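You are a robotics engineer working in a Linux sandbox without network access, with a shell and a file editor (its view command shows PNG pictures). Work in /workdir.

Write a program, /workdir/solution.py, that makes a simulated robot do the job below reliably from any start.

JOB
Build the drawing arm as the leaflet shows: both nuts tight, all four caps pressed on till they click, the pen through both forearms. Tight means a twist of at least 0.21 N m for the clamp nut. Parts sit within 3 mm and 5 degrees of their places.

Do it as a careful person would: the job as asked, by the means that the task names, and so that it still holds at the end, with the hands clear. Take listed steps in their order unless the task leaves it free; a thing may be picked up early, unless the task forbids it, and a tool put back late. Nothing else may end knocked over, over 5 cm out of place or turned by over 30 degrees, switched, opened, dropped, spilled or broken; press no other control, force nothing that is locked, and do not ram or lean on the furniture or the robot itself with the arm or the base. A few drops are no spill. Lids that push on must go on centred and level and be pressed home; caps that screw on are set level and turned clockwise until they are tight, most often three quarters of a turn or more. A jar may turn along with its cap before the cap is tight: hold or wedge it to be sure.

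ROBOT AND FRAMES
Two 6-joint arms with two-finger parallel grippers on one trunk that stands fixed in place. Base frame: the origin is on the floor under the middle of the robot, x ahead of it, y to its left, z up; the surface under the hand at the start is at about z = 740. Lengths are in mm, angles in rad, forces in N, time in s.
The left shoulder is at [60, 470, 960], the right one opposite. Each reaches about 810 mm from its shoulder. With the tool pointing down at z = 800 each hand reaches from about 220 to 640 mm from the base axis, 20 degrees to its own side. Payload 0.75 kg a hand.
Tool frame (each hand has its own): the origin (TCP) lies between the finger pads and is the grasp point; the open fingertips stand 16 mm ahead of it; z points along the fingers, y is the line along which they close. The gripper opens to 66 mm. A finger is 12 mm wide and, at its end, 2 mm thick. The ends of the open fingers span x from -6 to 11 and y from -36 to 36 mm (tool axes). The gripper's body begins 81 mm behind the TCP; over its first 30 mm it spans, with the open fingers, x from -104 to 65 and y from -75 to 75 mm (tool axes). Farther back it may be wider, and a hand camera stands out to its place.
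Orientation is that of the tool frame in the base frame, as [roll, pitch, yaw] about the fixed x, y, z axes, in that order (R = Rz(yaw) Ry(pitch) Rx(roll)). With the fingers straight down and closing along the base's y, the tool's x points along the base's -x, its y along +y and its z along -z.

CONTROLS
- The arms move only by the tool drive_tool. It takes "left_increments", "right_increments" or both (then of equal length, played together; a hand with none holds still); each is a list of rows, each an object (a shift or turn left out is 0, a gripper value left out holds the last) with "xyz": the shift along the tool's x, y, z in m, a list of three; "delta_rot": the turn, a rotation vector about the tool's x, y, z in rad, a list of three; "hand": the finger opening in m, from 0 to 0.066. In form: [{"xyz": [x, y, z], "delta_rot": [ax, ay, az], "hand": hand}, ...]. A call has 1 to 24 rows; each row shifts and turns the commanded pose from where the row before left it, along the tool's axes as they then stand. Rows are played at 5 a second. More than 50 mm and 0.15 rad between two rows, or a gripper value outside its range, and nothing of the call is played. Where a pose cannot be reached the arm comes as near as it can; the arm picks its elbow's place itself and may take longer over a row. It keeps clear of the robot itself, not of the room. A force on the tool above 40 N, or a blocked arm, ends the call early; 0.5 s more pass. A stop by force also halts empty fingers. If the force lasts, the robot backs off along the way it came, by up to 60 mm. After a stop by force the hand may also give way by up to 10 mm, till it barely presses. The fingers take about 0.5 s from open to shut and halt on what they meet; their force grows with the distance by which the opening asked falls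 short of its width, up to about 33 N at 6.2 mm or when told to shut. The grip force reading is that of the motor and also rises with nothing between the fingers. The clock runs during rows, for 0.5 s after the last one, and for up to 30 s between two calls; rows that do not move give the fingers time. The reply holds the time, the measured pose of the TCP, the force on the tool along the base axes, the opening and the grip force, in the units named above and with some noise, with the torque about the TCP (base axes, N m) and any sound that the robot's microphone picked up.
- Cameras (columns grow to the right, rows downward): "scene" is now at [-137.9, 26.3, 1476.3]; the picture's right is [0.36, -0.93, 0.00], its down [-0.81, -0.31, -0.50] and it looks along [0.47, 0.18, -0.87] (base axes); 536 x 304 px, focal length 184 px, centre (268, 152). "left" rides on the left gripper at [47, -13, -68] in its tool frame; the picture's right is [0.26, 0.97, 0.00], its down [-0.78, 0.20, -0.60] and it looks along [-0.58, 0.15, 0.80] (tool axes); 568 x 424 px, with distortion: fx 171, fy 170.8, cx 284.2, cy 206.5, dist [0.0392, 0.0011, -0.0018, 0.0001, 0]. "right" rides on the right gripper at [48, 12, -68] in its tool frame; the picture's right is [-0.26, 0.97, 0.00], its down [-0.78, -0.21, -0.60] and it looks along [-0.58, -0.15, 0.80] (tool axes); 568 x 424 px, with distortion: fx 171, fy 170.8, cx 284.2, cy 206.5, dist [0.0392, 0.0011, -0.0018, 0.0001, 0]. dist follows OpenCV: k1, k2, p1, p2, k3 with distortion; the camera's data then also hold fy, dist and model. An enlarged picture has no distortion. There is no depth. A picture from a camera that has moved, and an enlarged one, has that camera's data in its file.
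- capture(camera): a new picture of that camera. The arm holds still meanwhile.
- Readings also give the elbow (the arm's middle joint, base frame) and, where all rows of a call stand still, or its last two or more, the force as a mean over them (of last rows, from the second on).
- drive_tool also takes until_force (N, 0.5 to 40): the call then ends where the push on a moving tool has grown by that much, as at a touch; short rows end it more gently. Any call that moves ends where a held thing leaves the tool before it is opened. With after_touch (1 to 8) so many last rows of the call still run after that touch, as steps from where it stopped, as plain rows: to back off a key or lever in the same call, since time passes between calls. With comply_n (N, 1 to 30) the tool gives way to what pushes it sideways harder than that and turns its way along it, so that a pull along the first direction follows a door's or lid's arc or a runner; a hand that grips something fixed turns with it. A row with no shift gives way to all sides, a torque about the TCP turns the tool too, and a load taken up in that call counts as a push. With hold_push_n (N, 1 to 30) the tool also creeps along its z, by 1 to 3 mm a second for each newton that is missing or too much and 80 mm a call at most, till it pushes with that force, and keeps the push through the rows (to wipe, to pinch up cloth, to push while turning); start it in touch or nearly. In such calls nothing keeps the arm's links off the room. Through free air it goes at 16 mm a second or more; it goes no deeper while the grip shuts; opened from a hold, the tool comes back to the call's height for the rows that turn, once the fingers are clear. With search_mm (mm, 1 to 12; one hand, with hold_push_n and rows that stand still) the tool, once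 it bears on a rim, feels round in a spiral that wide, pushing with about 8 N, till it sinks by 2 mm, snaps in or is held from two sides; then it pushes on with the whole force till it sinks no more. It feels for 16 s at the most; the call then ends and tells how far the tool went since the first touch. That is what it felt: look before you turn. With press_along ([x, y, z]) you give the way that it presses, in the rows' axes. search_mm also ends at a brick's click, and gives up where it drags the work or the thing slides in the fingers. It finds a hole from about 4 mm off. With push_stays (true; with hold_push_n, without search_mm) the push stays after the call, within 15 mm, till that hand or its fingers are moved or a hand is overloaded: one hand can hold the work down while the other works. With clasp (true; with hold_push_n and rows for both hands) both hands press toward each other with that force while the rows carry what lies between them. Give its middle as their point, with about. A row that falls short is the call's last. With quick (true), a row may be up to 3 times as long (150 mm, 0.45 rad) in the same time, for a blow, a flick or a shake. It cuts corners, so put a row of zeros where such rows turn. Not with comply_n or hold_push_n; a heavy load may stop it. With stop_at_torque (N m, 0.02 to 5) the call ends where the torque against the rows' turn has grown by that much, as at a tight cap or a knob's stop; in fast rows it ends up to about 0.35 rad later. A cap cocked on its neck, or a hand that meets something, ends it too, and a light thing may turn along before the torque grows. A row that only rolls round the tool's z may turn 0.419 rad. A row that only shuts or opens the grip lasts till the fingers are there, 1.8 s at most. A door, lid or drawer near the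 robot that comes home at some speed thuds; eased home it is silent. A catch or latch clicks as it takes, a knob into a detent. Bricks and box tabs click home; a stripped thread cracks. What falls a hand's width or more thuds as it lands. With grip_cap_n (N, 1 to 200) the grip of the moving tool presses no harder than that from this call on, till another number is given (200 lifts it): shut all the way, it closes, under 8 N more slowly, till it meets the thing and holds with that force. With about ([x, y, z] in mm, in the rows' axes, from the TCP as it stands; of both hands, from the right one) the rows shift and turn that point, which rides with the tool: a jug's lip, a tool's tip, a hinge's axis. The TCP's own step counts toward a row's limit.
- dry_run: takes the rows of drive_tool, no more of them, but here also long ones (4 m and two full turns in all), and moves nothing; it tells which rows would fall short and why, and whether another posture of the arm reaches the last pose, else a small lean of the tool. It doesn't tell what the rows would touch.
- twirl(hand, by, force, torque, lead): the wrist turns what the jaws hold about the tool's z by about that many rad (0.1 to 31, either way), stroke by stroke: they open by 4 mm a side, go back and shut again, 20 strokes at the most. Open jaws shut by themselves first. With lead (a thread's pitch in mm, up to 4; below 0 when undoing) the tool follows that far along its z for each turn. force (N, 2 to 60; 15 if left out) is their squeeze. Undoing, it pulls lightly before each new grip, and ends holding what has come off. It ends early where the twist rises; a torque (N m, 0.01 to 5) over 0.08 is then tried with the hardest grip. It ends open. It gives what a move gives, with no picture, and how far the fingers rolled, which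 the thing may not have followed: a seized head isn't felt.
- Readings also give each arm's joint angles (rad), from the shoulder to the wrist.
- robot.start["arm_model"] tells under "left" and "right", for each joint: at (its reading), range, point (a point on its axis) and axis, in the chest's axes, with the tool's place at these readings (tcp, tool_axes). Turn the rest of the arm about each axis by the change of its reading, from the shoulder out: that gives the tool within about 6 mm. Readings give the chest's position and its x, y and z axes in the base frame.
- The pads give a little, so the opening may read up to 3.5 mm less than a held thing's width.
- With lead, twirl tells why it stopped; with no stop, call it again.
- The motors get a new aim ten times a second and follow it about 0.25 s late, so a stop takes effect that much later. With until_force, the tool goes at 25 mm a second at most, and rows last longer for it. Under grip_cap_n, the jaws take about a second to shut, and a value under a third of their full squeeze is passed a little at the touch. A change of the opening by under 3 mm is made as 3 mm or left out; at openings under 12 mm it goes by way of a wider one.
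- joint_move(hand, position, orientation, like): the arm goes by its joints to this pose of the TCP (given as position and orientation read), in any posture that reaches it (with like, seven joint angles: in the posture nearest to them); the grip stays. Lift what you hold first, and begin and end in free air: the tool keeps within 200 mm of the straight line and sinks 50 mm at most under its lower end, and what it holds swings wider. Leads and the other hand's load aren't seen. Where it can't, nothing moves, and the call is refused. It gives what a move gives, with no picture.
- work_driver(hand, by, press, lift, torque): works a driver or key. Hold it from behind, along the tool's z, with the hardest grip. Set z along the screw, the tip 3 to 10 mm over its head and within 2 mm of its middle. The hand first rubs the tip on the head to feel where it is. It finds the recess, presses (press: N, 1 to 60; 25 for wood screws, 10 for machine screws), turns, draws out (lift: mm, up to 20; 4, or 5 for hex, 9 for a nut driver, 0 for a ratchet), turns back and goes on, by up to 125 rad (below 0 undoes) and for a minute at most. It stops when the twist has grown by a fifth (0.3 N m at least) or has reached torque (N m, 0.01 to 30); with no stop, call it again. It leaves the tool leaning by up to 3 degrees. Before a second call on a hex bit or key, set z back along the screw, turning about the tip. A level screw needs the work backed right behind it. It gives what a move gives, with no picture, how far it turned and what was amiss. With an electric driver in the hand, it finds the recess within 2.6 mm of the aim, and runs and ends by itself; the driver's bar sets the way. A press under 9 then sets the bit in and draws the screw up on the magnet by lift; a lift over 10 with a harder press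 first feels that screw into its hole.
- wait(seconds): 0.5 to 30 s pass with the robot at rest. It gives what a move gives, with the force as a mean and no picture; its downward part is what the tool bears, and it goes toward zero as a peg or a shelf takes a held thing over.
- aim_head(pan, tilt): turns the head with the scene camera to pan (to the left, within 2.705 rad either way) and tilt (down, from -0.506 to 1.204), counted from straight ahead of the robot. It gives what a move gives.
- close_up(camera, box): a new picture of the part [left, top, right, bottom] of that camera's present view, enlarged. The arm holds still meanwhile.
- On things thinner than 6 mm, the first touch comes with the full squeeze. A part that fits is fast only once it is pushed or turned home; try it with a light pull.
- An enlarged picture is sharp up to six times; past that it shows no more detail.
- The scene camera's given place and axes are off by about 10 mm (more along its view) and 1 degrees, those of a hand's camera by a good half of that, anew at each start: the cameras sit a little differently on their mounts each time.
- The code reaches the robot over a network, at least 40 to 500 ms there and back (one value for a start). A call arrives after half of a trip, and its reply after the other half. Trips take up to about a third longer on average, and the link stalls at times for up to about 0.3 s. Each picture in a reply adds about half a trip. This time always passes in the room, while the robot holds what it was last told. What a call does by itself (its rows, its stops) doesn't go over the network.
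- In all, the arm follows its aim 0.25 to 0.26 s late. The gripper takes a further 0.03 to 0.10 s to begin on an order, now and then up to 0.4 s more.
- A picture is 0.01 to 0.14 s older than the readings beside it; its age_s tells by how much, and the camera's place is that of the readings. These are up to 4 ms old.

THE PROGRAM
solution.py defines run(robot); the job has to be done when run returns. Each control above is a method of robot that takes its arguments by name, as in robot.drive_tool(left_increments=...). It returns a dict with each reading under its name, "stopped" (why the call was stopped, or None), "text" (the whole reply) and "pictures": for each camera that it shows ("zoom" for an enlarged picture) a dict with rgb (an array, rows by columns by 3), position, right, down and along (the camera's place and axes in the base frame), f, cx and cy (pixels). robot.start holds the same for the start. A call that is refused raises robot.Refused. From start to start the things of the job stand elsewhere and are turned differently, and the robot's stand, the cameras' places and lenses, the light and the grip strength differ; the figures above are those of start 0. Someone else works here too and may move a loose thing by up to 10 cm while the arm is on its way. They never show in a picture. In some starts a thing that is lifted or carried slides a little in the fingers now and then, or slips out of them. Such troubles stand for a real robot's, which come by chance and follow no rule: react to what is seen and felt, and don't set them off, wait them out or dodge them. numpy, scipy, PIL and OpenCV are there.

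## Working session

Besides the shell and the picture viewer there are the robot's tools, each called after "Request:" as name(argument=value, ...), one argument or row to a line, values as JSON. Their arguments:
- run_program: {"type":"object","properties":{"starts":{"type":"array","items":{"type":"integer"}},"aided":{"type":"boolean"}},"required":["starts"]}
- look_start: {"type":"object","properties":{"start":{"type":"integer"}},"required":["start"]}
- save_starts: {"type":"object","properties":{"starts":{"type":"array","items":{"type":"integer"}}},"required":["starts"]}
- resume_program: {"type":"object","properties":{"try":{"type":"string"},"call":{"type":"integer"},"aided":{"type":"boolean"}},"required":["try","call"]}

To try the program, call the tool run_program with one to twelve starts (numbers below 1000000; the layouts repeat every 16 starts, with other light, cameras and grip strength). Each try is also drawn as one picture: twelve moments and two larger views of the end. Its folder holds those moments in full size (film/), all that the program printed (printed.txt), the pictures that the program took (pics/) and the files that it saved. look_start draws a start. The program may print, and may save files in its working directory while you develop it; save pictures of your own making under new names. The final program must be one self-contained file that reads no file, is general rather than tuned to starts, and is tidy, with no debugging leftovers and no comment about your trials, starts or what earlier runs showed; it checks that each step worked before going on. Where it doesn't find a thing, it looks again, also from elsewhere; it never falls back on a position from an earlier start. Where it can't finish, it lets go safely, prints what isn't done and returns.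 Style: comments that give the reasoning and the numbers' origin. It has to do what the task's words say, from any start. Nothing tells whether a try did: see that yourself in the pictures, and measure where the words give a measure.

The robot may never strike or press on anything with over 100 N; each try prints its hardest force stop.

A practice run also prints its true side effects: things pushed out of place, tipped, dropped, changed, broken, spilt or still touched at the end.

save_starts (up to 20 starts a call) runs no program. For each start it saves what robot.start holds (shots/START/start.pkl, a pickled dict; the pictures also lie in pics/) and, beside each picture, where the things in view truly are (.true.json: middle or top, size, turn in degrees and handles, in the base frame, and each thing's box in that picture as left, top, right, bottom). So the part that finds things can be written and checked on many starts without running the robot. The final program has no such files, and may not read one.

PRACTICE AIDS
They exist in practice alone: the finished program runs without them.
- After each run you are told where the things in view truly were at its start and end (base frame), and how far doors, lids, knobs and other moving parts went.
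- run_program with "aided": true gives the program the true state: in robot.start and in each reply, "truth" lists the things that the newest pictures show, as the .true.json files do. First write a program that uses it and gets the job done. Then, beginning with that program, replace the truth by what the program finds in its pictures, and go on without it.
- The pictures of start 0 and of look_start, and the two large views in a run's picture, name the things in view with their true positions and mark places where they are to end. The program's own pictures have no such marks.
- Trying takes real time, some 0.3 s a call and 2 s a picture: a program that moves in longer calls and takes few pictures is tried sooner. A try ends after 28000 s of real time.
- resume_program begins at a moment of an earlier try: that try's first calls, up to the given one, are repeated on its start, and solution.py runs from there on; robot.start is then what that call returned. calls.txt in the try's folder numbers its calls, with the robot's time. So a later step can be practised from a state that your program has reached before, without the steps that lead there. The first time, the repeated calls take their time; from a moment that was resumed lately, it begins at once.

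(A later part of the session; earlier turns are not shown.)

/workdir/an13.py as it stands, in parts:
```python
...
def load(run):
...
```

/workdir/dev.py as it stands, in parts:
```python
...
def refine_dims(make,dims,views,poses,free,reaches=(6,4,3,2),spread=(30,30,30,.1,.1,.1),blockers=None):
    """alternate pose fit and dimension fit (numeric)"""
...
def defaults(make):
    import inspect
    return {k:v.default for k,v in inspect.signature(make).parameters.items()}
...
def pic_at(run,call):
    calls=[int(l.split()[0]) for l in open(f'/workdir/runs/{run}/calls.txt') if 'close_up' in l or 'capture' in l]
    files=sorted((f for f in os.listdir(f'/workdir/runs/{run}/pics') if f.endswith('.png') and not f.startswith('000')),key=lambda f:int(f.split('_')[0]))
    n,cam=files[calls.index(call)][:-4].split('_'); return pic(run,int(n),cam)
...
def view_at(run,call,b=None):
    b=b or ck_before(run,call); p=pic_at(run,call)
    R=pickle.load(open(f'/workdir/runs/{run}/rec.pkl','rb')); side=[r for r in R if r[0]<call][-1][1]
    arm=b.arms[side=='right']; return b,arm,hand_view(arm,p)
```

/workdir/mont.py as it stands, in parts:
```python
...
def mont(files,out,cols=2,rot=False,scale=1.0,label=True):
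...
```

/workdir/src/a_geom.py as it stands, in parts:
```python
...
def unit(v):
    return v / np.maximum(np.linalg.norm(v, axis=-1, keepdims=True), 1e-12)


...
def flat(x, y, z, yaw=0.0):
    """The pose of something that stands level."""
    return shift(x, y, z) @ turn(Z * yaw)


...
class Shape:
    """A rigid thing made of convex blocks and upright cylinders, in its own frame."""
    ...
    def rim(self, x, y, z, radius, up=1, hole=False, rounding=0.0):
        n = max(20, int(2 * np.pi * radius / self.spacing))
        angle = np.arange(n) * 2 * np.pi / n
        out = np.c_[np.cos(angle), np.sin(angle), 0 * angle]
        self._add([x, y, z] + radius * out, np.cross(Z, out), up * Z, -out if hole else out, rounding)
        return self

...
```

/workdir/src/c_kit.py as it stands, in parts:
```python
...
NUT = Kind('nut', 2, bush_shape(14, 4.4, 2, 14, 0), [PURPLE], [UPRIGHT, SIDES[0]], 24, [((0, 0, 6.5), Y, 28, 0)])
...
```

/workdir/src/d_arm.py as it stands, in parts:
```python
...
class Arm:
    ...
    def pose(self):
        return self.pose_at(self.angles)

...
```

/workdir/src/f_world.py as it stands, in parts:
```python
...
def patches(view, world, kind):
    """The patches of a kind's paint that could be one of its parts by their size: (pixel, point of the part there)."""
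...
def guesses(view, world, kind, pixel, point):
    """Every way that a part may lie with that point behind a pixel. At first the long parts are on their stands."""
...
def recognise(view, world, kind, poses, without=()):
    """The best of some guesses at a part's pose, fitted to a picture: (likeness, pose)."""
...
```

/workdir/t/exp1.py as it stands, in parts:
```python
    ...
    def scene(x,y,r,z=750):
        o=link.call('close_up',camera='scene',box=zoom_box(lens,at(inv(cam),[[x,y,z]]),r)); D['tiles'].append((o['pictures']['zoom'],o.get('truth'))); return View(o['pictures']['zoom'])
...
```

```bash
cd /workdir && cat src/i_build*; cat dev.py lg.sh mont.py
```

```text
# ----------------------------------------------------------------------------------------------
# Building: the leaflet's steps, and how each part is brought to its seat.
# ----------------------------------------------------------------------------------------------

class Step:
    """One part's place: its pose on the part that carries it (None: the base), and how high over it they first meet."""

    def __init__(self, name, kind, carrier, pose, entry):
        self.name, self.kind, self.carrier, self.pose, self.entry = name, kind, carrier, pose, entry
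        self.part, self.done = None, False


def leaflet():
    """The steps in the leaflet's order. Heights follow from the parts' sizes."""
    sides = (('left', 1), ('right', -1))
    servos = [Step(f'{name} servo', SERVO, None, flat(*POCKET * [1, k], 10), 12) for name, k in sides]
    slate = Step('slate', SLATE, None, flat(SLATE_X, 0, 10, np.pi / 2), 4)
    bar = Step('clamp bar', BAR, None, flat(STUD[0], 0, 46, np.pi / 2), 23)
    nuts = [Step(f'{name} nut', NUT, None, flat(*STUD * [1, k], 54), 15) for name, k in sides]
    left, right = uppers = [Step(f'{name} upper arm', UPPER_ARM, servo, flat(SHAFT_X, 0, 38, k * rad(135)), 22)
                            for (name, k), servo in zip(sides, servos)]
    shaft_caps = [Step(f'{name} shaft cap', SHAFT_CAP, servo, flat(SHAFT_X, 0, 52), 8) for (name, _), servo in zip(sides, servos)]
    layers = [Step('right ring', RING, right, flat(UPPER, 0, 8), 28), Step('footed forearm', FOOTED, left, flat(UPPER, 0, 8), 28),
              Step('left ring', RING, left, flat(UPPER, 0, 18), 18), Step('plain forearm', PLAIN, right, flat(UPPER, 0, 18), 18)]
    elbow_caps = [Step(f'{name} elbow cap', ELBOW_CAP, upper, flat(UPPER, 0, 28), 8) for (name, _), upper in zip(sides, uppers)]
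    pen = Step('pen', PEN, layers[3], flat(FORE, 0, -50), 60)
    return servos + [slate, bar] + nuts + uppers + shaft_caps + layers + elbow_caps + [pen]


class Builder(Bench):
    def __init__(self, robot):
        super().__init__(robot)
        self.steps = leaflet()

    def built(self, kind):
        return [step.part for step in self.steps if step.kind is kind and step.part]

    def seat(self, step):
        """Where a step's part belongs, as things stand."""
        pose = (step.carrier.part.pose if step.carrier else self.world.base) @ step.pose
        yaw = yaw_of(pose)
        if step.kind in (FOOTED, PLAIN):
            # The forearms meet where the circles round the two elbows cross, on the slate's side.
            left, right = (at(upper.pose, [UPPER, 0, 0]) for upper in self.built(UPPER_ARM))
            meeting = (left + right) / 2 + cross(Z, unit(left - right)) * math.sqrt(FORE ** 2 - norm(left - right) ** 2 / 4)
            if step.kind is PLAIN:
                meeting = at(self.built(FOOTED)[0].pose, [FORE, 0, 0])
            yaw = angle_about(Z, X, meeting - pose[:3, 3])
        return flat(*pose[:3, 3], yaw)

    # ------------------------------------------------------------------------------ making room

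    def bring_base_near(self):
        """Slides the base to where both hands reach all of it, as far as the mat and the stands allow."""
        world, (x, y) = self.world, self.world.base[:2, 3]
        goal = flat(np.clip(402, x - 120, x), np.clip(0, y - 85, y + 87), MAT, yaw_of(world.base))
        way = [moved(world.base, gap(world.base, goal) * share) for share in np.linspace(0, 1, 9)]

        def swept(points, margin):
            return np.any([(np.abs(at(inv(pose), points)[:, :2]) < np.array([117.5, 100]) + margin + 12).all(1) for pose in way], 0)

        def move_one_aside():
            for part in world.loose():
                if not part.kind.stand and swept(at(part.pose, part.shape.corners), 0).any():
                    self.put_down(self.fetch(part, lambda: plan_stopover(self.arms, world, part, [], swept)[1]))
                    return True
            return False

        for _ in range(12):
            if not self.attempt(move_one_aside):
                break
        self.attempt(self.drag_base, goal)

    def drag_base(self, goal):
        """Grips the base across a pocket and slides it slowly."""
        world, choices = self.world, []
        for arm, lean, yaw in itertools.product(self.arms, rad(np.arange(-45, 46, 5)), (0, np.pi)):
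            hold = flat(POCKET[0] - 12, arm.sign * POCKET[1], 18, yaw) @ turn(Y * lean) @ DOWN @ frame(-PAD)
            choices.append((stance_cost(arm, world.base @ hold) + stance_cost(arm, goal @ hold), arm, hold))
        cost, arm, hold = min(choices, key=lambda choice: choice[0])
        if cost == np.inf:
            raise Trouble('the base is out of reach')
        self.travel(arm, shift(z=60) @ world.base @ hold, opening=42, rest=2)
        self.measure_base(arm, 20)
        arm.settle(shift(z=16) @ world.base @ hold, 1.5)
        arm.sink(shift(z=16) @ world.base @ hold, 16, step=4, rest=1)
        arm.grip(0)
        arm.glide(goal @ hold, step=5, rest=2)
        pose = arm.pose @ inv(hold)
        world.move_base(flat(*pose[:2, 3], MAT, yaw_of(pose)))
        arm.grip(42)
        self.lift(arm, 60)
        self.measure_base(arm, 20)

    def measure_base(self, arm, doubt):
        view = arm.look(at(self.world.base, [POCKET[0], 0, 20])[None], 80)
        blockers = [(part.shape, part.pose, 1.0) for part in self.world.parts]
        pose = slide(view, BASE, self.world.base, doubt, blockers)[1]
        pose, share, _ = fit([(view, BASE, np.eye(4), blockers)], pose, (10, 10, 0.7, 0.003, 0.003, 0.1), (16, 12, 8, 4, 3))
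        note('base', view, [(BASE, pose)], share, gap(self.world.base, pose))
        if share < 0.5:
            raise Trouble('the base is not where it was')
        self.world.move_base(flat(*pose[:2, 3], MAT, yaw_of(pose)))

    # ------------------------------------------------------------------------------ fetching

    def fetch(self, part, plan):
        """Looks at a part, plans with what the look showed, and picks it up. Returns the move."""
        move = plan()
        for _ in range(4):
            # Where the far view allows no plan, a close one may.
            arm, tool = (move.arm, move.take.tool) if move else self.vantage(part)
            before = part.pose
            sharp = self.inspect(arm, part, tool)
            move = plan()
            if move and sharp and move.arm is arm and norm(at(before, part.kind.middle) - part.middle) < 25:
                self.pick(part, move)
                return move
        raise Trouble(f'no way was found to take the {part.kind.name}')

    def vantage(self, part):
        """An arm and a pose of its hand to look at a part from."""
        poses = [frame(part.middle + 25 * Z) @ turn(Z * yaw) @ turn(Y * lean) @ DOWN
                 for yaw in np.arange(12) * np.pi / 6 for lean in (-0.8, -0.4, 0, 0.4, 0.7)]
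        return min(itertools.product(self.arms, poses), key=lambda choice: min(stance_cost(*choice), 9 + choice[0].strain(choice[1])))

    def plan_for(self, step, part):
        """The next move for a part: straight to its seat, or to a stopover where that is much the easier."""
        seats = [self.seat(step)]
        move = plan_carry(self.arms, Terrain(self.world, part), part, seats)
        if move is None or move.cost > 2.0:
            cost, stopover = plan_stopover(self.arms, self.world, part, seats)
            if stopover and (move is None or cost - stopover.cost < move.put.cost + move.grasp.cost - 0.5):
                return stopover._replace(final=False)
        return move

    def choose(self, step):
        """Of the loose parts of a kind, the one on the step's own side of the base."""
        parts = [part for part in self.world.loose() if part.kind is step.kind]
        if not parts:
            raise Trouble(f'no {step.kind.name} is to be seen')
        side = np.sign(at(inv(self.world.base), self.seat(step)[:3, 3])[1])
        return max(parts, key=lambda part: side * part.middle[1])

    def fit_part(self, step):
        part = self.choose(step)
        for _ in range(5):
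            move = self.fetch(part, lambda: self.plan_for(step, part))
            say('move', move.arm.side, move.final, round(move.cost, 2), 'lean', np.degrees(np.arcsin(move.put.tool[2, 0])), move.grasp.middle, move.take.opening, move.put.opening)
            if move.final:
                return self.assemble(step, move)
            self.put_down(move)
        raise Trouble(f'the {part.kind.name} could not be turned the right way')

    # ------------------------------------------------------------------------------ fitting together

    def measure_seat(self, arm, step, views):
        """Fits the base, then the part that carries the seat, each turning about the seat so that it is found best."""
        world, pivot = self.world, frame(self.seat(step)[:3, 3] + step.entry * Z)
        load = [(arm.load[0].shape, views[0].tool @ arm.load[1], 1.0)] if arm.load else []
        held = (arm.load or [])[:1]
        blockers = load + [(part.shape, part.pose, 1.0) for part in world.parts
                           if part not in held and norm(part.middle - pivot[:3, 3]) < 170]
        start = slide(views[0], BASE, world.base, 8, blockers)[1]
        offset = inv(pivot) @ world.base
        pose, share, _ = fit([(view, BASE, offset, blockers) for view in views], start @ inv(offset), (3, 3, 0.7, 0.004, 0.004, 0.05))
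        pose = pose @ offset
        note('seat-base', views[0], [(BASE, pose, blockers)], share, gap(world.base, pose))
        if share < 0.5:
            raise Trouble('the base is not where it was')
        world.move_base(pose)
        if step.carrier:
            part = step.carrier.part
            blockers, offset = load + world.blockers(part.middle, part, *held), inv(pivot) @ part.pose
            start = slide(views[0], part.shape, part.pose, 5, blockers)[1]
            pose, share, _ = fit([(view, part.shape, offset, blockers) for view in views], start @ inv(offset), (2, 2, 0.5, 0.01, 0.01, 0.05))
            note('seat-carrier', views[-1], [(part.shape, pose @ offset, blockers)], share, gap(part.pose, pose @ offset))
            part.pose = pose @ offset

    def aim(self, step, move):
        """Brings the held part near its seat and measures both from there. Returns the tool's pose for seating it."""
        arm = move.arm
        part, seat = arm.load[0], self.seat(step)
        joint = at(seat, [(4 * math.cos(a), 4 * math.sin(a), step.entry - d) for a in np.arange(8) * np.pi / 4 for d in (0, 4, 8)])
        if step.kind in (SERVO, SLATE, BAR):
            joint = at(seat, step.kind.shape.edges[::9, :3] * [1, 1, 0] + step.entry * Z)
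        self.travel(arm, self.viewpoint(arm, move.put.tool, step.entry + 10, joint), rest=3)
        points = np.vstack([joint, at(arm.pose @ arm.load[1], part.shape.corners)])
        near = np.vstack([joint, at(arm.pose @ arm.load[1], [(0, 0, 0), (0, 0, 12)])])
        views = [arm.look(points, 40), arm.look(near if step.kind not in (SERVO, SLATE, BAR) else points, 11)]
        self.measure_load(arm, views[::-1])
        self.measure_seat(arm, step, views)
        tool = self.tool_for(arm, step, move)
        if not self.fits(arm, tool, move.grasp.width):
            raise Trouble(f'the {part.kind.name} has turned in the hand')
        return tool

    def tool_for(self, arm, step, move):
        seat = self.seat(step)
        if step.kind.fold > 1:
            tools = [seat @ alike @ inv(arm.load[1]) for alike in step.kind.alike]
            return min(tools, key=lambda tool: norm(gap(tool, move.put.tool)[3:]))
        return seat @ inv(arm.load[1])

    def insert(self, step, arm, tool, home, searches):
        """Lowers the held part until it is within so many mm of its seat, and feels for the way where it is held up."""
        point = arm.load[1][:3, 3]
        hover = shift(z=step.entry + 2.5) @ tool
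        self.travel(arm, shift(z=8) @ hover, clear=3, margin=2)
        miss = arm.settle(hover, 0.6, point)
        say('hover', miss, gap(hover, arm.pose)[3:] * 57)

        def height():
            return (at(arm.pose, point) - at(tool, point))[2]

        aimed, stride = height(), 7.0
        while height() > home:
            depth = min(stride, aimed - home + 4)
            arm.sink(shift(z=aimed) @ tool, depth, step=1.5, rest=1)
            aimed -= depth
            say('sunk', at(arm.pose, point) - at(tool, point), aimed, self.link.reply[arm.side + '_contact_force'], heard(self.link.reply))
            lagging = height() - aimed
            if height() > home and lagging > (3.0 if height() > step.entry - 1.5 else 7.0) or aimed < -8:
                if not searches:
                    return height() <= home
                arm.feel(8, 3)
                aimed, searches = height(), searches - 1
                say('searched', at(arm.pose, point) - at(tool, point))
        return True

    def assemble(self, step, move):
        arm = move.arm
        part = arm.load[0]
        for count in range(4):
            tool = self.aim(step, move)
            # The pins' chamfers guide a part in; the pockets and the slate's guides have none.
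            searches = 2 if step.kind in (SERVO, SLATE) or count >= 2 else 0
            if self.insert(step, arm, tool, {NUT: 9.0, SHAFT_CAP: 6.0, ELBOW_CAP: 6.0}.get(step.kind, 1.5), searches):
                break
        else:
            raise Trouble(f'the {step.name} does not go in')
        point = arm.load[1][:3, 3]
        if step.kind in (SHAFT_CAP, ELBOW_CAP):
            for force in (5, 10, 15, 20, 25):
                arm.nudge([arm.winding(5, point) * k / 3 for k in (1, 2, 3)], rest=2)
                say('press', force, at(arm.pose, point) - at(tool, point), self.link.reply[arm.side + '_contact_force'], heard(self.link.reply))
                say(self.link.reply['text'].split('tilt')[-1])
                if 'click' in heard(self.link.reply):
                    break
            arm.nudge([-arm.winding(force, point)], rest=1)
        self.measure_load(arm, [arm.look(at(arm.pose @ arm.load[1], part.shape.corners), 8)])
        say('seen', arm.pose[:3, 3] + arm.pose[:3, :3] @ arm.load[1][:3, 3] - self.seat(step)[:3, 3])
        self.release(arm, move.put.opening, 30)
        part.seated, step.part, step.done = True, part, True
        if step.kind is NUT:
            self.screw(step, arm)
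        view = arm.look(at(part.pose, part.shape.corners), 15)
        part.pose = refine([view], part.kind, part.pose, self.world.blockers(part.middle, part), 2, 0.03)
        note('after', view, [(part.shape, part.pose)], part.pose[:3, 3] - self.seat(step)[:3, 3], np.degrees([tilt_of(part.pose), wrap(yaw_of(part.pose) - yaw_of(self.seat(step)), 2 * np.pi / part.kind.fold)]))

    def over_nut(self, arm, nut, wrist):
        """Joint angles with the hand's axis through a nut, as upright as the arm's reach allows."""
        middle = at(nut, [0, 0, 8])
        outward = unit((middle - arm.chain.shoulder) * [1, 1, 0])
        for lean in rad(np.arange(EXTRA_LEAN, 25, 0.5)):
            pose = frame(middle) @ turn(cross(outward, Z) * lean) @ DOWN @ shift(z=-11 - 16 * lean)
            if arm.chain.stretch(frame(-arm.offset) @ pose) < STRETCH + 3:
                break
        say('lean', np.degrees(lean))
        return np.r_[arm.angles_for(pose)[:5], wrist]

    def measure_nut(self, arm, step):
        part = step.part
        view = arm.look(at(part.pose, part.shape.corners), 14)
        starts = [slide(view, part.shape, shift(z=z) @ part.pose, 6)[1] for z in (0, -4)]
        pose, share, _ = max((fit([(view, part.shape, np.eye(4), ())], start, (5, 5, 5, 0.02, 0.02, 0.001), (24, 16, 12, 8, 4, 3))
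                              for start in starts), key=lambda found: found[1])
        note('nut', view, [(part.shape, pose)], share, pose[:3, 3] - self.seat(step)[:3, 3], np.degrees(pose[:2, 2]))
        part.pose = flat(*pose[:3, 3])

    def screw(self, step, arm):
        part = step.part

        def twist_now():
            return np.array(self.link.reply[arm.side + '_moment']) @ arm.pose[:3, 2], (arm.angles - arm.chain.inverse(arm.aim))[5] * 15

        arm.roll(arm.angles[5] - 2.9)
        for stroke in range(9):
            self.measure_nut(arm, step)
            tool = arm.pose_at(self.over_nut(arm, part.pose, 2.9))
            miss = at(inv(tool) @ arm.pose, [0, 0, 12]) - [0, 0, 12]
            say('stroke', stroke, 'miss', miss)
            if norm(miss) > 1.5:
                arm.glide(shift(z=6) @ tool, step=5)
                arm.settle(tool, 0.8)
            arm.grip(0, grip_cap_n=8)
            arm.play([arm.aim] * 3)
            say('gripped', arm.opening, self.link.reply[arm.side + '_grip_force'])
            for k in range(4):
                arm.roll(1.45, 0.3, rest=2)
                say('  rolled', np.array(twist_now()) * 100, arm.pose[:3, 3] - tool[:3, 3], arm.opening, heard(self.link.reply))
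            tight = twist_now()[1] > 0.12
            arm.grip(38, grip_cap_n=200)
            arm.roll(-5.8)
            if tight:
                break
        self.measure_nut(arm, step)
        arm.grip(0)
        for k in range(14):
            arm.roll(0.06, 0.02, rest=3)
            say('  tightening', np.array(twist_now()) * 100, np.degrees(arm.angles[5]), heard(self.link.reply))
            if twist_now()[1] > 0.45:
                break
        arm.grip(38)
        self.measure_nut(arm, step)
        self.lift(arm, 30)

    def attempt(self, action, *arguments):
        """Tries something several times, with free hands and a fresh look at the table after each failure."""
        for tries in range(4, 0, -1):
            try:
                return action(*arguments)
            except Trouble as trouble:
                say('TROUBLE', trouble, loud=True)
                if self.busy:
                    self.let_go(self.busy)
                if tries == 1:
                    raise
                self.survey()
import pickle, sys, glob
for f in sorted(glob.glob('/workdir/src/*.py')): exec(compile(open(f).read(),f,'exec'))
from mont import mont
def draw(view,items,scale=1,rot=True):
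    im=cv2.resize(view.rgb[...,::-1].copy(),None,fx=scale,fy=scale,interpolation=cv2.INTER_CUBIC)
    for it in items:
        sh,pose=it[:2]; bl=it[2] if len(it)>2 else ()
        _,px,n,o=edge_samples(view,sh,pose,bl)
        for p,oo in zip(px,o):
            q=tuple(int(round(v)) for v in (p+.5)*scale-.5)
            cv2.circle(im,q,0 if scale<2 else 1,(255,0,255) if oo else (0,0,255),-1)
    return cv2.rotate(im,cv2.ROTATE_180) if rot else im
def refine_dims(make,dims,views,poses,free,reaches=(6,4,3,2),spread=(30,30,30,.1,.1,.1),blockers=None):
    """alternate pose fit and dimension fit (numeric)"""
    dims=dict(dims)
    for reach in reaches:
        sh=make(**dims)
        poses=[fit([(v,sh,np.eye(4),())],p,spread,(reach,reach))[0] for v,p in zip(views,poses)]
        H=np.zeros((len(free)+6*len(views),)*2); g=np.zeros(len(H))
        for k,(v,p) in enumerate(zip(views,poses)):
            pt,px,n,o=edge_samples(v,sh,p)
            pl,st=edge_candidates(v,px,n,reach)
            w=st*np.exp(-.5*(pl/max(reach/3,.7))**2); w/=w.sum(1,keepdims=True)+.15
            J=np.zeros((len(pt),len(H)))
            for j,name in enumerate(free):
                d=dict(dims); d[name]+=0.02
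                pt2,px2,_,_=edge_samples(v,make(**d),p)
                from scipy.spatial import cKDTree
                dist,idx=cKDTree(pt2).query(pt)
                J[:,j]=np.where(dist<0.1,((px2[idx]-px)*n).sum(1)/0.02,0)
            for j in range(6):
                e=np.zeros(6); e[j]=1e-3 if j<3 else 1e-5
                J[:,len(free)+6*k+j]=((v.project(at(p@untwist(e),pt))-px)*n).sum(1)/e[j]
            H+=J.T@(J*w.sum(1,keepdims=True)); g+=J.T@(w*pl).sum(1)
        H+=np.diag([1.]*len(free)+list(1/np.square(spread))*len(views))
        x=np.linalg.solve(H,g)
        for j,name in enumerate(free): dims[name]+=x[j]
        poses=[p@untwist(x[len(free)+6*k:][:6]) for k,p in enumerate(poses)]
    sd=np.sqrt(np.diag(np.linalg.inv(H)))
    print(' '.join(f'{n}={dims[n]:.2f}({sd[j]*.5:.2f})' for j,n in enumerate(free)))
    return dims,poses
def coarse(v,sh,p,reach=60):
    best=None
    for sc in (0.94,0.97,1,1.03,1.06):
        c=at(p,sh.corners.mean(0)); q=frame((c-v.pose[:3,3])*(sc-1))@p
        _,px,n,o=edge_samples(v,sh,q)
        d,s=slide(v,(px,n),reach)
        z=at(inv(v.pose),at(q,sh.corners.mean(0)))[2]
        q=frame(v.pose[:3,:3]@np.r_[d*z/v.f,0])@q
        q,share=fit([(v,sh,np.eye(4),())],q,(20,20,20,.04,.04,.04))
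        if best is None or share>best[0]: best=(share,q)
    return best[1]
def defaults(make):
    import inspect
    return {k:v.default for k,v in inspect.signature(make).parameters.items()}
BOARD={**{k:(465,50) for k in(0,6,9,11)},1:(465,0),2:(465,0),3:(515,-100),4:(515,-50),5:(465,-50),14:(465,-50),7:(515,0),10:(515,0),8:(465,-100),12:(415,-100),13:(565,-150),15:(565,-50)}
import json, os
def note(*a): pass
def say(*a,**k): print(*a)
def load_ck(path):
    g=dict(globals()); src=open('/workdir/t/dbg.py').read().replace("open('log.txt','w')","open('/tmp/log.txt','w')"); exec(src,g); return g['restore'](None,path)
def pic(run,n,cam='zoom'):
    j=json.load(open(f'/workdir/runs/{run}/pics/{n:03d}_{cam}.json')); j['rgb']=cv2.imread(f'/workdir/runs/{run}/pics/{n:03d}_{cam}.png')[...,::-1].copy(); return j
def hand_view(arm,p):
    view=View(p,arm.gain); view.angles=arm.chain.inverse(view.pose@inv(arm.given_mount)); view.tool=arm.pose_at(view.angles); view.pose=view.tool@arm.mount; return view
np.set_printoptions(suppress=True,linewidth=200,precision=2)
def tw(p): return twist(p)*[1,1,1,57.3,57.3,57.3]
def pic_at(run,call):
    calls=[int(l.split()[0]) for l in open(f'/workdir/runs/{run}/calls.txt') if 'close_up' in l or 'capture' in l]
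    files=sorted((f for f in os.listdir(f'/workdir/runs/{run}/pics') if f.endswith('.png') and not f.startswith('000')),key=lambda f:int(f.split('_')[0]))
    n,cam=files[calls.index(call)][:-4].split('_'); return pic(run,int(n),cam)
def ck_before(run,call):
    ns=[int(f.split('ck_')[1][:-4]) for f in glob.glob(f'/workdir/runs/{run}/ck_*.pkl')]
    return load_ck(f'/workdir/runs/{run}/ck_{max(n for n in ns if n<=call)}.pkl')
def view_at(run,call,b=None):
    b=b or ck_before(run,call); p=pic_at(run,call)
    R=pickle.load(open(f'/workdir/runs/{run}/rec.pkl','rb')); side=[r for r in R if r[0]<call][-1][1]
    arm=b.arms[side=='right']; return b,arm,hand_view(arm,p)
#!/bin/bash
# lg.sh run from to width ; repeated kinds of line are thinned
awk -v a=${2:-0} -v b=${3:-99999} '$1>=a && $1<=b' runs/$1/log.txt | grep -v "settled\|CHECKPOINT" | awk '{ if ($2==p) n++; else n=0; p=$2; if (n<5) print }' | cut -c1-${4:-120}
import sys, cv2, numpy as np
def mont(files,out,cols=2,rot=False,scale=1.0,label=True):
    ims=[cv2.imread(f) if isinstance(f,str) else f for f in files]
    if rot: ims=[cv2.rotate(i,cv2.ROTATE_180) for i in ims]
    if scale!=1: ims=[cv2.resize(i,None,fx=scale,fy=scale,interpolation=cv2.INTER_CUBIC if scale>1 else cv2.INTER_AREA) for i in ims]
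    h=max(i.shape[0] for i in ims); w=max(i.shape[1] for i in ims)
    rows=(len(ims)+cols-1)//cols
    M=np.zeros((rows*h,cols*w,3),np.uint8)
    for k,i in enumerate(ims):
        y,x=(k//cols)*h,(k%cols)*w
        M[y:y+i.shape[0],x:x+i.shape[1]]=i
        if label and isinstance(files[k],str):
            cv2.putText(M,files[k].split('/')[-1][:-4],(x+3,y+12),0,0.45,(0,255,255),1)
    cv2.imwrite(out,M)
if __name__=='__main__':
    import argparse
    a=argparse.ArgumentParser(); a.add_argument('out'); a.add_argument('files',nargs='+'); a.add_argument('-c',type=int,default=2); a.add_argument('-r',action='store_true'); a.add_argument('-s',type=float,default=1)
    a=a.parse_args(); mont(a.files,a.out,a.c,a.r,a.s)
```

```bash
cd /workdir && nproc && free -g | head -2 && ls runs | tail -8 && ls runs/021_start11 | grep -v "^n0\|^ck_" && grep -n "STEP\|TROUBLE" runs/021_start11/log.txt | head -50 | cut -c1-110; python3 - <<'E'
import json,glob
f=sorted(glob.glob('shots/*/pics/*scene.true.json')+glob.glob('start0/pics/*scene.true.json'))[0]
j=json.load(open(f)); 
print(type(j))
for t in (j if isinstance(j,list) else j.get('things',j)): print(str(t)[:230])
E
```

```text
2
               total        used        free      shared  buff/cache   available
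Mem:               3           0           3           0           0           3
019_start12
020_start11
020_start2
020_start7
021_start11
021_start2
021_start5
021_start7
calls.txt
film
film.png
log.txt
n1008_load.jpg
n1012_nut.jpg
n1025_nut.jpg
n1036_nut.jpg
n1048_nut.jpg
n1145_inspect.jpg
n1155_load.jpg
n1155_seat-base.jpg
n1155_seat-carrier.jpg
n1162_load.jpg
n1165_after.jpg
n1168_inspect.jpg
n1180_load.jpg
n1180_seat-base.jpg
n1180_seat-carrier.jpg
n1193_load.jpg
n1193_seat-base.jpg
n1193_seat-carrier.jpg
n1202_load.jpg
n1205_after.jpg
n1208_inspect.jpg
n1220_load.jpg
n1220_seat-base.jpg
n1220_seat-carrier.jpg
n1231_load.jpg
n1231_seat-base.jpg
n1231_seat-carrier.jpg
n1239_load.jpg
n1239_seat-base.jpg
n1239_seat-carrier.jpg
n1253_load.jpg
n1256_after.jpg
n1260_inspect.jpg
n1285_inspect.jpg
n1308_inspect.jpg
n1321_load.jpg
n1321_seat-base.jpg
n1321_seat-carrier.jpg
n1338_load.jpg
n1341_after.jpg
n1345_inspect.jpg
n1357_load.jpg
n1357_seat-base.jpg
n1357_seat-carrier.jpg
n1371_load.jpg
n1371_seat-base.jpg
n1371_seat-carrier.jpg
n1394_inspect.jpg
n1407_load.jpg
n1407_seat-base.jpg
n1407_seat-carrier.jpg
n1423_load.jpg
n1423_seat-base.jpg
n1423_seat-carrier.jpg
n1435_load.jpg
n1435_seat-base.jpg
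n1435_seat-carrier.jpg
n1457_load.jpg
n1457_seat-base.jpg
n1457_seat-carrier.jpg
n1479_inspect.jpg
n1489_load.jpg
n1489_seat-base.jpg
n1489_seat-carrier.jpg
n1498_load.jpg
n1498_seat-base.jpg
n1498_seat-carrier.jpg
n1507_load.jpg
n1510_after.jpg
n1514_inspect.jpg
n1526_load.jpg
n1526_seat-base.jpg
n1526_seat-carrier.jpg
n1564_inspect.jpg
n1566_inspect.jpg
n1567_inspect.jpg
n1569_inspect.jpg
n1571_inspect.jpg
n1589_inspect.jpg
n1604_load.jpg
n1614_inspect.jpg
n1615_inspect.jpg
n1618_inspect.jpg
n1639_inspect.jpg
pics
printed.txt
rec.pkl
solution.py
21:126 STEP left servo
37:155 STEP right servo
53:179 STEP slate
69:207 STEP clamp bar
91:245 STEP left nut
177:374 TROUBLE the left arm was stopped: stopped in row 4 (left hand): the held thing left the tool; the comm
801:1056 TROUBLE the left arm was stopped: stopped in row 7 (left hand): the held thing left the tool; the com
802:1071 TROUBLE no nut is to be seen
803:1083 TROUBLE no nut is to be seen
806:1095 STEP right nut
807:1095 TROUBLE no nut is to be seen
808:1107 TROUBLE no nut is to be seen
809:1119 TROUBLE no nut is to be seen
810:1131 TROUBLE no nut is to be seen
813:1143 STEP left upper arm
831:1165 STEP right upper arm
858:1205 STEP left shaft cap
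898:1256 STEP right shaft cap
902:1266 TROUBLE the fingers missed the shaft cap
904:1289 TROUBLE something is under the left hand
930:1341 STEP right ring
947:1371 TROUBLE the ring has turned in the hand
990:1457 TROUBLE the ring has turned in the hand
1016:1510 STEP footed forearm
1024:1526 TROUBLE the footed forearm has turned in the hand
1031:1571 TROUBLE no way was found to take the footed forearm
1041:1622 TROUBLE something is under the left hand
1043:1643 TROUBLE something is under the left hand
<class 'dict'>
{'name': 'drawing slate', 'centre': [365.0, 300.0, 761.0], 'size': [110.0, 56.0, 6.0], 'yaw': -90.0, 'tilt': 0, 'foot_top_z': [758.0, 764.0], 'box': [242, 116, 267, 131]}
{'name': 'servo motor', 'centre': [291.0, 183.0, 780.0], 'size': [20.0, 40.0, 60.0], 'yaw': -28.0, 'tilt': 0, 'foot_top_z': [750.0, 810.0], 'box': [267, 136, 277, 148]}
{'name': 'upper arm', 'centre': [485.0, 397.0, 768.0], 'size': [83.0, 18.0, 36.0], 'yaw': -90.0, 'tilt': 0, 'foot_top_z': [750.0, 786.0], 'box': [238, 98, 254, 106]}
{'name': 'spacer ring', 'centre': [342.0, -90.0, 755.0], 'size': [18.0, 18.0, 10.0], 'yaw': 53.0, 'tilt': 0, 'foot_top_z': [750.0, 760.0]}
{'name': 'footed forearm', 'centre': [565.0, 381.0, 775.0], 'size': [125.0, 22.0, 50.0], 'yaw': -90.0, 'tilt': 0, 'foot_top_z': [750.0, 800.0], 'box': [244, 83, 266, 95]}
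{'name': 'servo motor', 'centre': [363.0, -142.0, 780.0], 'size': [20.0, 40.0, 60.0], 'yaw': -24.0, 'tilt': 0, 'foot_top_z': [750.0, 810.0], 'box': [342, 145, 354, 157]}
{'name': 'upper arm', 'centre': [430.0, 397.0, 768.0], 'size': [83.0, 18.0, 36.0], 'yaw': -90.0, 'tilt': 0, 'foot_top_z': [750.0, 786.0], 'box': [234, 105, 250, 113]}
{'name': 'spacer ring', 'centre': [273.0, -289.0, 745.0], 'size': [18.0, 18.0, 10.0], 'yaw': 17.0, 'tilt': 0, 'foot_top_z': [740.0, 750.0]}
{'name': 'plain forearm', 'centre': [495.0, -204.0, 763.0], 'size': [125.0, 22.0, 10.0], 'yaw': -90.0, 'tilt': 0, 'foot_top_z': [758.0, 768.0], 'box': [351, 128, 380, 139]}
{'name': 'clamp bar', 'centre': [575.0, -190.0, 762.0], 'size': [140.0, 18.0, 8.0], 'yaw': -90.0, 'tilt': 0, 'foot_top_z': [758.0, 766.0], 'box': [349, 115, 379, 126]}
{'name': 'felt pen', 'centre': [574.0, -320.0, 802.0], 'size': [11.0, 11.0, 105.0], 'yaw': -90.0, 'tilt': 1, 'foot_top_z': [750.0, 855.0]}
{'name': 'shaft cap', 'centre': [450.0, 209.0, 756.0], 'size': [18.0, 18.0, 13.0], 'yaw': -135.0, 'tilt': 0, 'foot_top_z': [750.0, 763.0]}
{'name': 'elbow cap', 'centre': [271.0, -237.0, 747.0], 'size': [15.0, 15.0, 13.0], 'yaw': 97.0, 'tilt': 90, 'foot_top_z': [737.0, 758.0]}
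{'name': 'clamp nut', 'centre': [555.0, 287.0, 757.0], 'size': [28.0, 28.0, 14.0], 'yaw': 26.0, 'tilt': 0, 'foot_top_z': [750.0, 764.0]}
{'name': 'shaft cap', 'centre': [382.0, 201.0, 756.0], 'size': [18.0, 18.0, 13.0], 'yaw': 138.0, 'tilt': 0, 'foot_top_z': [750.0, 763.0]}
{'name': 'elbow cap', 'centre': [244.0, -318.0, 747.0], 'size': [15.0, 15.0, 13.0], 'yaw': 75.0, 'tilt': 90, 'foot_top_z': [739.0, 756.0]}
```

```bash
cd /workdir && sed -n '91,200p' runs/021_start11/log.txt | grep -v settled | cut -c1-130 | awk '$2!="rolled" || NR%2==0' | head -90; grep -h "tightening" runs/021_*/log.txt | head -30 | cut -c1-90
```

```text
245 STEP left nut
250 inspect nut 0.91 [-14.2 -6.1 10.4 -0.4 1.0 1.4]
258 grip 26.60 miss [0.5 0.5 2.7 -0.0 -0.4 0.2] [-0.4 0.3 -1.0 0.0 0.2 -0.0]
259 move left True 1.69 lean -10.00 [0.0 0.0 6.5] 44 44
263 load nut 0.76 [-3.8 1.0 0.5 0.0 -5.2 -0.1] 0.71
263 seat-base 0.80 [0.9 0.5 0.7 0.0 0.2 0.1]
269 hover [-0.2 -0.2 0.4] [-0.2 0.1 0.1]
270 sunk [1.0 0.8 13.3] 10.08 [1.7 -1.3 3.9] 
271 sunk [1.8 0.1 13.2] 5.00 [-3.9 3.7 8.0] 
274 load nut 0.82 [-0.1 0.0 0.1 0.0 0.1 -0.0] 0.82
274 seat-base 0.89 [-0.2 -0.2 -0.1 0.0 0.0 0.0]
279 hover [-0.1 -0.5 -1.4] [0.1 0.2 0.2]
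280 sunk [1.8 0.0 14.2] 11.89 [2.9 -3.7 1.3] 
281 sunk [2.5 -0.9 7.8] 5.00 [3.6 -5.5 2.7] 
282 load nut 0.80 [-0.1 0.0 -0.2 0.0 0.1 -0.0] 0.80
282 seen [2.5 -1.0 8.1]
286 nut 0.84 [-0.7 0.8 6.0] [0.7 -0.0]
286 lean 0.00
286 stroke 0 miss [-4.0 0.1 -29.2]
290 gripped 27.20 9.00
292   rolled [-5.0 2.7] [1.3 -1.4 -2.5] 25.50 
294   rolled [-3.1 -1.6] [-0.9 1.0 -3.8] 25.50 
297 nut 0.82 [-1.3 2.2 5.1] [0.6 -0.1]
297 lean 0.00
297 stroke 1 miss [0.5 -0.8 2.1]
304 gripped 27.20 7.80
306   rolled [-6.0 -0.6] [-0.4 0.7 -4.5] 25.50 
308   rolled [-2.1 -1.3] [-1.3 3.8 -7.0] 25.50 
311 nut 0.77 [0.2 4.8 4.4] [0.1 -0.3]
311 lean 0.00
311 stroke 2 miss [-0.5 1.4 3.6]
319 gripped 27.40 8.60
321   rolled [-6.0 -2.8] [-0.4 0.5 -0.3] 27.20 
323   rolled [-5.0 -1.1] [-1.2 1.8 -1.0] 25.60 
326 nut 0.78 [0.4 6.6 3.0] [0.5 -0.3]
326 lean 0.00
326 stroke 3 miss [-0.3 0.8 -0.1]
328 gripped 27.40 8.70
330   rolled [-4.0 -4.5] [0.8 -1.0 -0.9] 27.20 
332   rolled [-4.9 0.8] [-1.0 0.4 -1.0] 25.50 
335 nut 0.79 [-0.7 8.0 1.8] [0.6 -0.6]
335 lean 0.00
335 stroke 4 miss [0.9 0.4 0.1]
337 gripped 27.40 8.40
339   rolled [-7.9 -5.1] [0.4 -0.9 0.1] 27.20 
341   rolled [-1.2 -11.5] [-0.1 -0.2 -0.4] 25.50 
344 nut 0.80 [0.3 7.9 0.9] [0.3 -0.3]
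344 lean 0.00
344 stroke 5 miss [1.2 0.9 -0.2]
348 gripped 27.40 8.50
350   rolled [-6.0 -10.0] [0.4 -0.5 -1.2] 25.50 
352   rolled [-7.0 -15.0] [-0.7 0.6 -1.8] 25.50 
355 nut 0.82 [-0.9 9.6 -0.2] [0.5 -0.4]
355 lean 0.00
355 stroke 6 miss [-0.1 -0.4 2.3]
360 gripped 27.40 9.50
362   rolled [-11.0 -6.2] [-0.7 0.4 -0.9] 25.50 
364   rolled [-1.9 -7.4] [-0.4 2.3 -1.7] 25.50 
367 nut 0.80 [0.1 12.0 -1.4] [0.5 -0.4]
367 lean 0.00
367 stroke 7 miss [1.2 0.8 0.5]
371 gripped 27.60 4.80
374 TROUBLE the left arm was stopped: stopped in row 4 (left hand): the held thing left the tool; the commanded pose is now the me
393 inspect nut 0.91 [-3.7 1.8 -0.2 0.5 0.7 1.9]
400 grip 26.40 miss [0.1 -0.8 0.5 -0.0 0.2 0.0] [2.5 0.3 -0.3 0.1 -0.8 0.3]
401 move right False 0.50 lean 0.00 [0.0 0.0 6.5] 44 44
404 load nut 0.78 [2.3 0.1 -1.4 -0.1 0.2 -0.0] 0.78
414 inspect nut 0.92 [0.1 1.6 -0.2 0.5 0.4 4.1]
422 grip 26.80 miss [0.5 -0.5 1.8 -0.3 -0.3 0.1] [-0.2 0.9 -3.0 0.3 0.3 0.0]
423 move left True 0.75 lean 0.00 [0.0 0.0 6.5] 44 44
426 load nut 0.76 [-1.1 0.8 0.5 0.0 -2.1 -0.0] 0.73
426 seat-base 0.92 [-0.0 -0.2 0.4 -0.0 -0.3 -0.0]
429 hover [-0.4 -0.5 0.1] [0.0 0.1 0.3]
430 sunk [0.9 -0.1 13.2] 10.38 [-0.7 0.0 9.0] 
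431 sunk [1.8 -1.1 12.7] 5.00 [-1.4 -1.6 12.1] 
434 load nut 0.79 [0.4 -0.1 -0.6 -0.1 -3.1 -0.0] 0.75
434 seat-base 0.91 [0.1 -0.1 -0.0 -0.0 0.0 -0.0]
436 hover [0.3 0.1 -1.1] [0.1 -0.2 -0.3]
437 sunk [0.8 -0.9 13.8] 11.60 [-1.7 1.4 4.8] 
438 sunk [1.6 -2.7 13.1] 5.00 [0.0 -1.9 13.7] 
441 load nut 0.83 [0.2 -0.1 -0.3 -0.2 -5.0 -0.1] 0.73
```

```bash
cd /workdir && ls runs/021_start11/*nut*.jpg | head -12 | tr '\n' ' '; python3 mont.py v/m.png $(ls runs/021_start11/*_nut.jpg | head -9) -c 3 -s 0.7
```

```text
runs/021_start11/n0286_nut.jpg runs/021_start11/n0297_nut.jpg runs/021_start11/n0311_nut.jpg runs/021_start11/n0326_nut.jpg runs/021_start11/n0335_nut.jpg runs/021_start11/n0344_nut.jpg runs/021_start11/n0355_nut.jpg runs/021_start11/n0367_nut.jpg runs/021_start11/n1012_nut.jpg runs/021_start11/n1025_nut.jpg runs/021_start11/n1036_nut.jpg runs/021_start11/n1048_nut.jpg 
```

View /workdir/v/m.png

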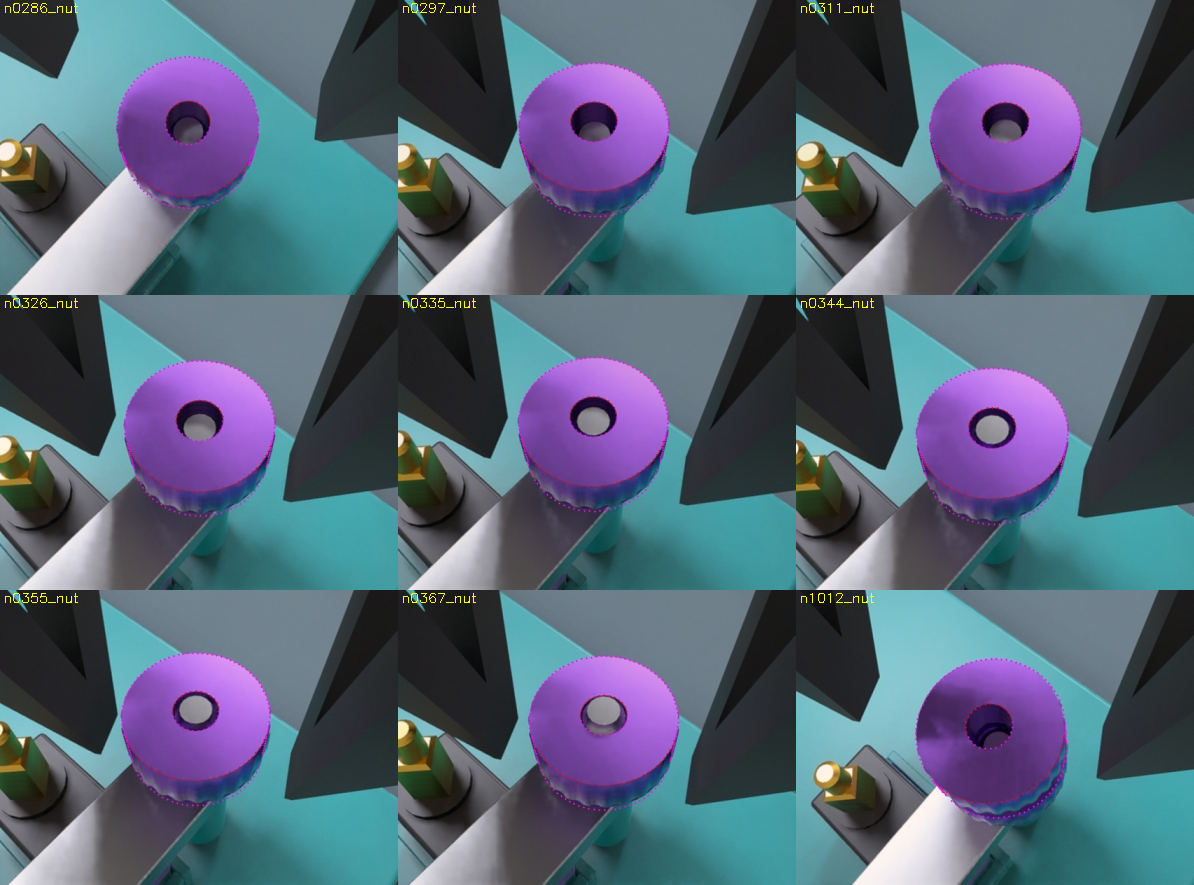

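```bash
cd /workdir && grep -h "inspect nut\|load nut" runs/021_start11/log.txt | head -8; cat > an24.py <<'E'
from dev import *
ims=[]
for run,call in (('021_start11',250),('021_start11',263),('021_start11',393),('021_start11',414),('021_start11',426),('021_start11',367)):
    p=pic_at(run,call); ims.append(cv2.rotate(p['rgb'][...,::-1].copy(),cv2.ROTATE_180))
mont(ims,'v/m.png',3,scale=0.8)
E
python3 an24.py
```

```text
250 inspect nut 0.91 [-14.2 -6.1 10.4 -0.4 1.0 1.4]
263 load nut 0.76 [-3.8 1.0 0.5 0.0 -5.2 -0.1] 0.71
274 load nut 0.82 [-0.1 0.0 0.1 0.0 0.1 -0.0] 0.82
282 load nut 0.80 [-0.1 0.0 -0.2 0.0 0.1 -0.0] 0.80
393 inspect nut 0.91 [-3.7 1.8 -0.2 0.5 0.7 1.9]
404 load nut 0.78 [2.3 0.1 -1.4 -0.1 0.2 -0.0] 0.78
414 inspect nut 0.92 [0.1 1.6 -0.2 0.5 0.4 4.1]
426 load nut 0.76 [-1.1 0.8 0.5 0.0 -2.1 -0.0] 0.73
```

View /workdir/v/m.png

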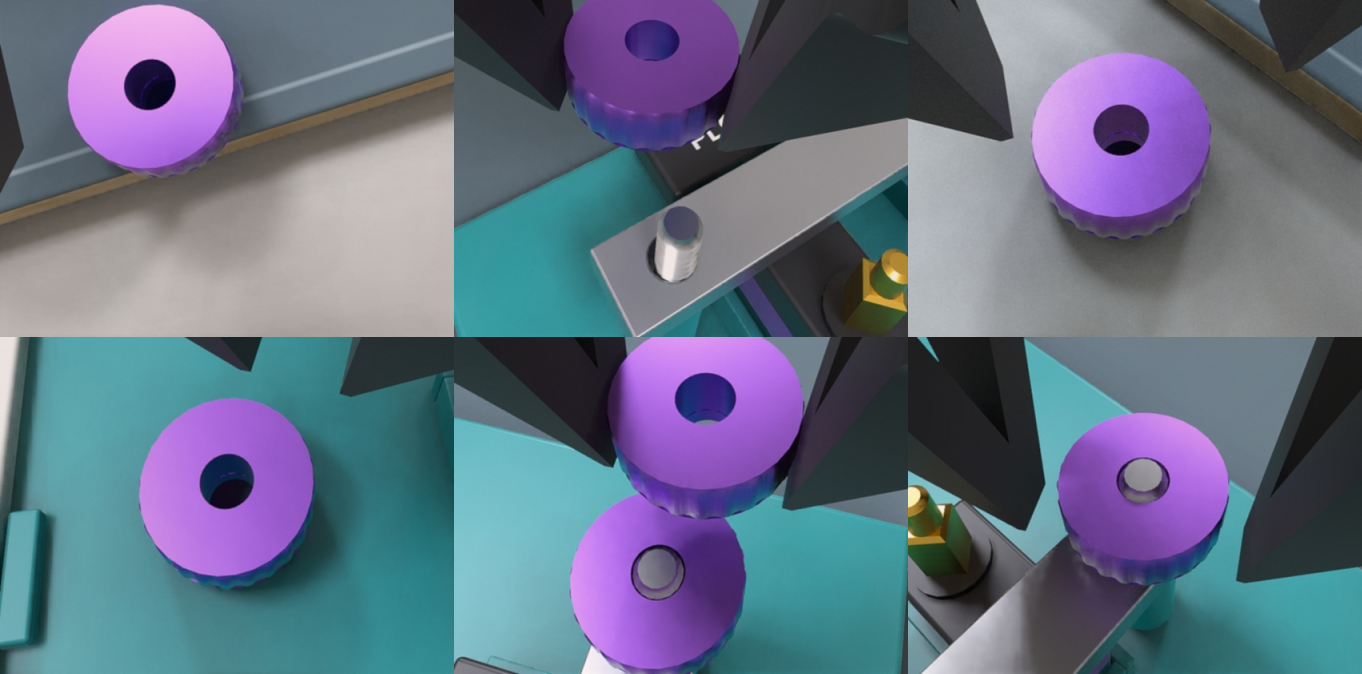

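```bash
cd /workdir && cat > an24.py <<'E'
from dev import *
def make(R=14.0,hole=4.3,low=3.0,R2=14.0):
    s=Shape(1); s.cylinders.append((0,0,13.0,low,14)); s.pieces.append(np.zeros((1,3)))
    s.rim(0,0,14,R).rim(0,0,low,R2,-1).rim(0,0,14,hole,hole=True); return s
import re
for run in ('021_start11','021_start7','021_start2'):
  for l in open(f'runs/{run}/log.txt'):
    w=l.split()
    if w[1:3]==['inspect','nut'] and float(w[3])>0.8:
        call=int(w[0]); b,arm,v=view_at(run,call)
        best=None
        for pixel,point in patches(v,b.world,NUT):
            r=recognise(v,b.world,NUT,[p for p in guesses(v,b.world,NUT,pixel,point) if p[2,2]>.999],b.world.parts)
            if best is None or r[0]>best[0]: best=r
        if not best: continue
        p=best[1]; lev=min((740,750,760),key=lambda z:abs(z-p[2,3])); dz=p[2,3]-lev
        sight=unit(p[:3,3]-v.pose[:3,3]); p=flat(*(p[:3,3]-sight*dz/sight[2]))
        print(run,call,round(best[0],2),round(dz,2),end=' ')
        d,_=refine_dims(make,defaults(make),[v],[p],['R','hole','low'],spread=(3,3,.01,1e-4,1e-4,1e-4))
E
python3 an24.py 2>&1 | tail -20
```

```text
021_start11 250 0.91 -1.69 R=13.92(0.01) hole=4.32(0.01) low=3.98(0.08)
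021_start11 393 0.92 -2.2 R=13.89(0.01) hole=4.35(0.01) low=4.17(0.06)
021_start11 414 0.94 -1.75 R=13.93(0.01) hole=4.35(0.01) low=4.11(0.11)
021_start7 2442 1.0 -1.35 R=13.88(0.01) hole=4.34(0.01) low=6.84(0.44)
021_start7 2574 0.91 -2.39 R=13.93(0.01) hole=4.35(0.01) low=3.96(0.06)
021_start7 2604 0.95 -2.05 R=13.90(0.01) hole=4.37(0.01) low=4.01(0.06)
021_start7 2620 0.86 -1.43 R=13.91(0.01) hole=4.37(0.01) low=4.05(0.06)
021_start7 2647 0.93 -2.28 R=13.93(0.01) hole=4.36(0.01) low=4.01(0.05)
021_start7 2675 0.89 -2.32 R=13.94(0.01) hole=4.36(0.01) low=3.98(0.05)
021_start7 2704 0.92 -2.26 R=13.93(0.01) hole=4.37(0.01) low=4.01(0.05)
021_start7 2733 0.89 -2.47 R=13.92(0.01) hole=4.36(0.01) low=4.03(0.05)
021_start7 2750 0.86 -1.56 R=13.91(0.01) hole=4.37(0.01) low=4.09(0.06)
021_start7 2776 0.93 -2.43 R=13.93(0.01) hole=4.36(0.01) low=3.96(0.05)
021_start2 2712 0.85 -2.12 R=13.94(0.01) hole=4.38(0.01) low=3.99(0.10)
021_start2 2743 0.88 -1.69 R=13.96(0.01) hole=4.38(0.01) low=3.77(0.08)
021_start2 2774 0.95 -1.68 R=13.98(0.01) hole=4.40(0.01) low=3.62(0.08)
021_start2 2802 0.94 -1.83 R=13.98(0.01) hole=4.39(0.01) low=3.65(0.07)
021_start2 2830 0.92 -1.85 R=13.96(0.01) hole=4.39(0.01) low=3.76(0.07)
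```

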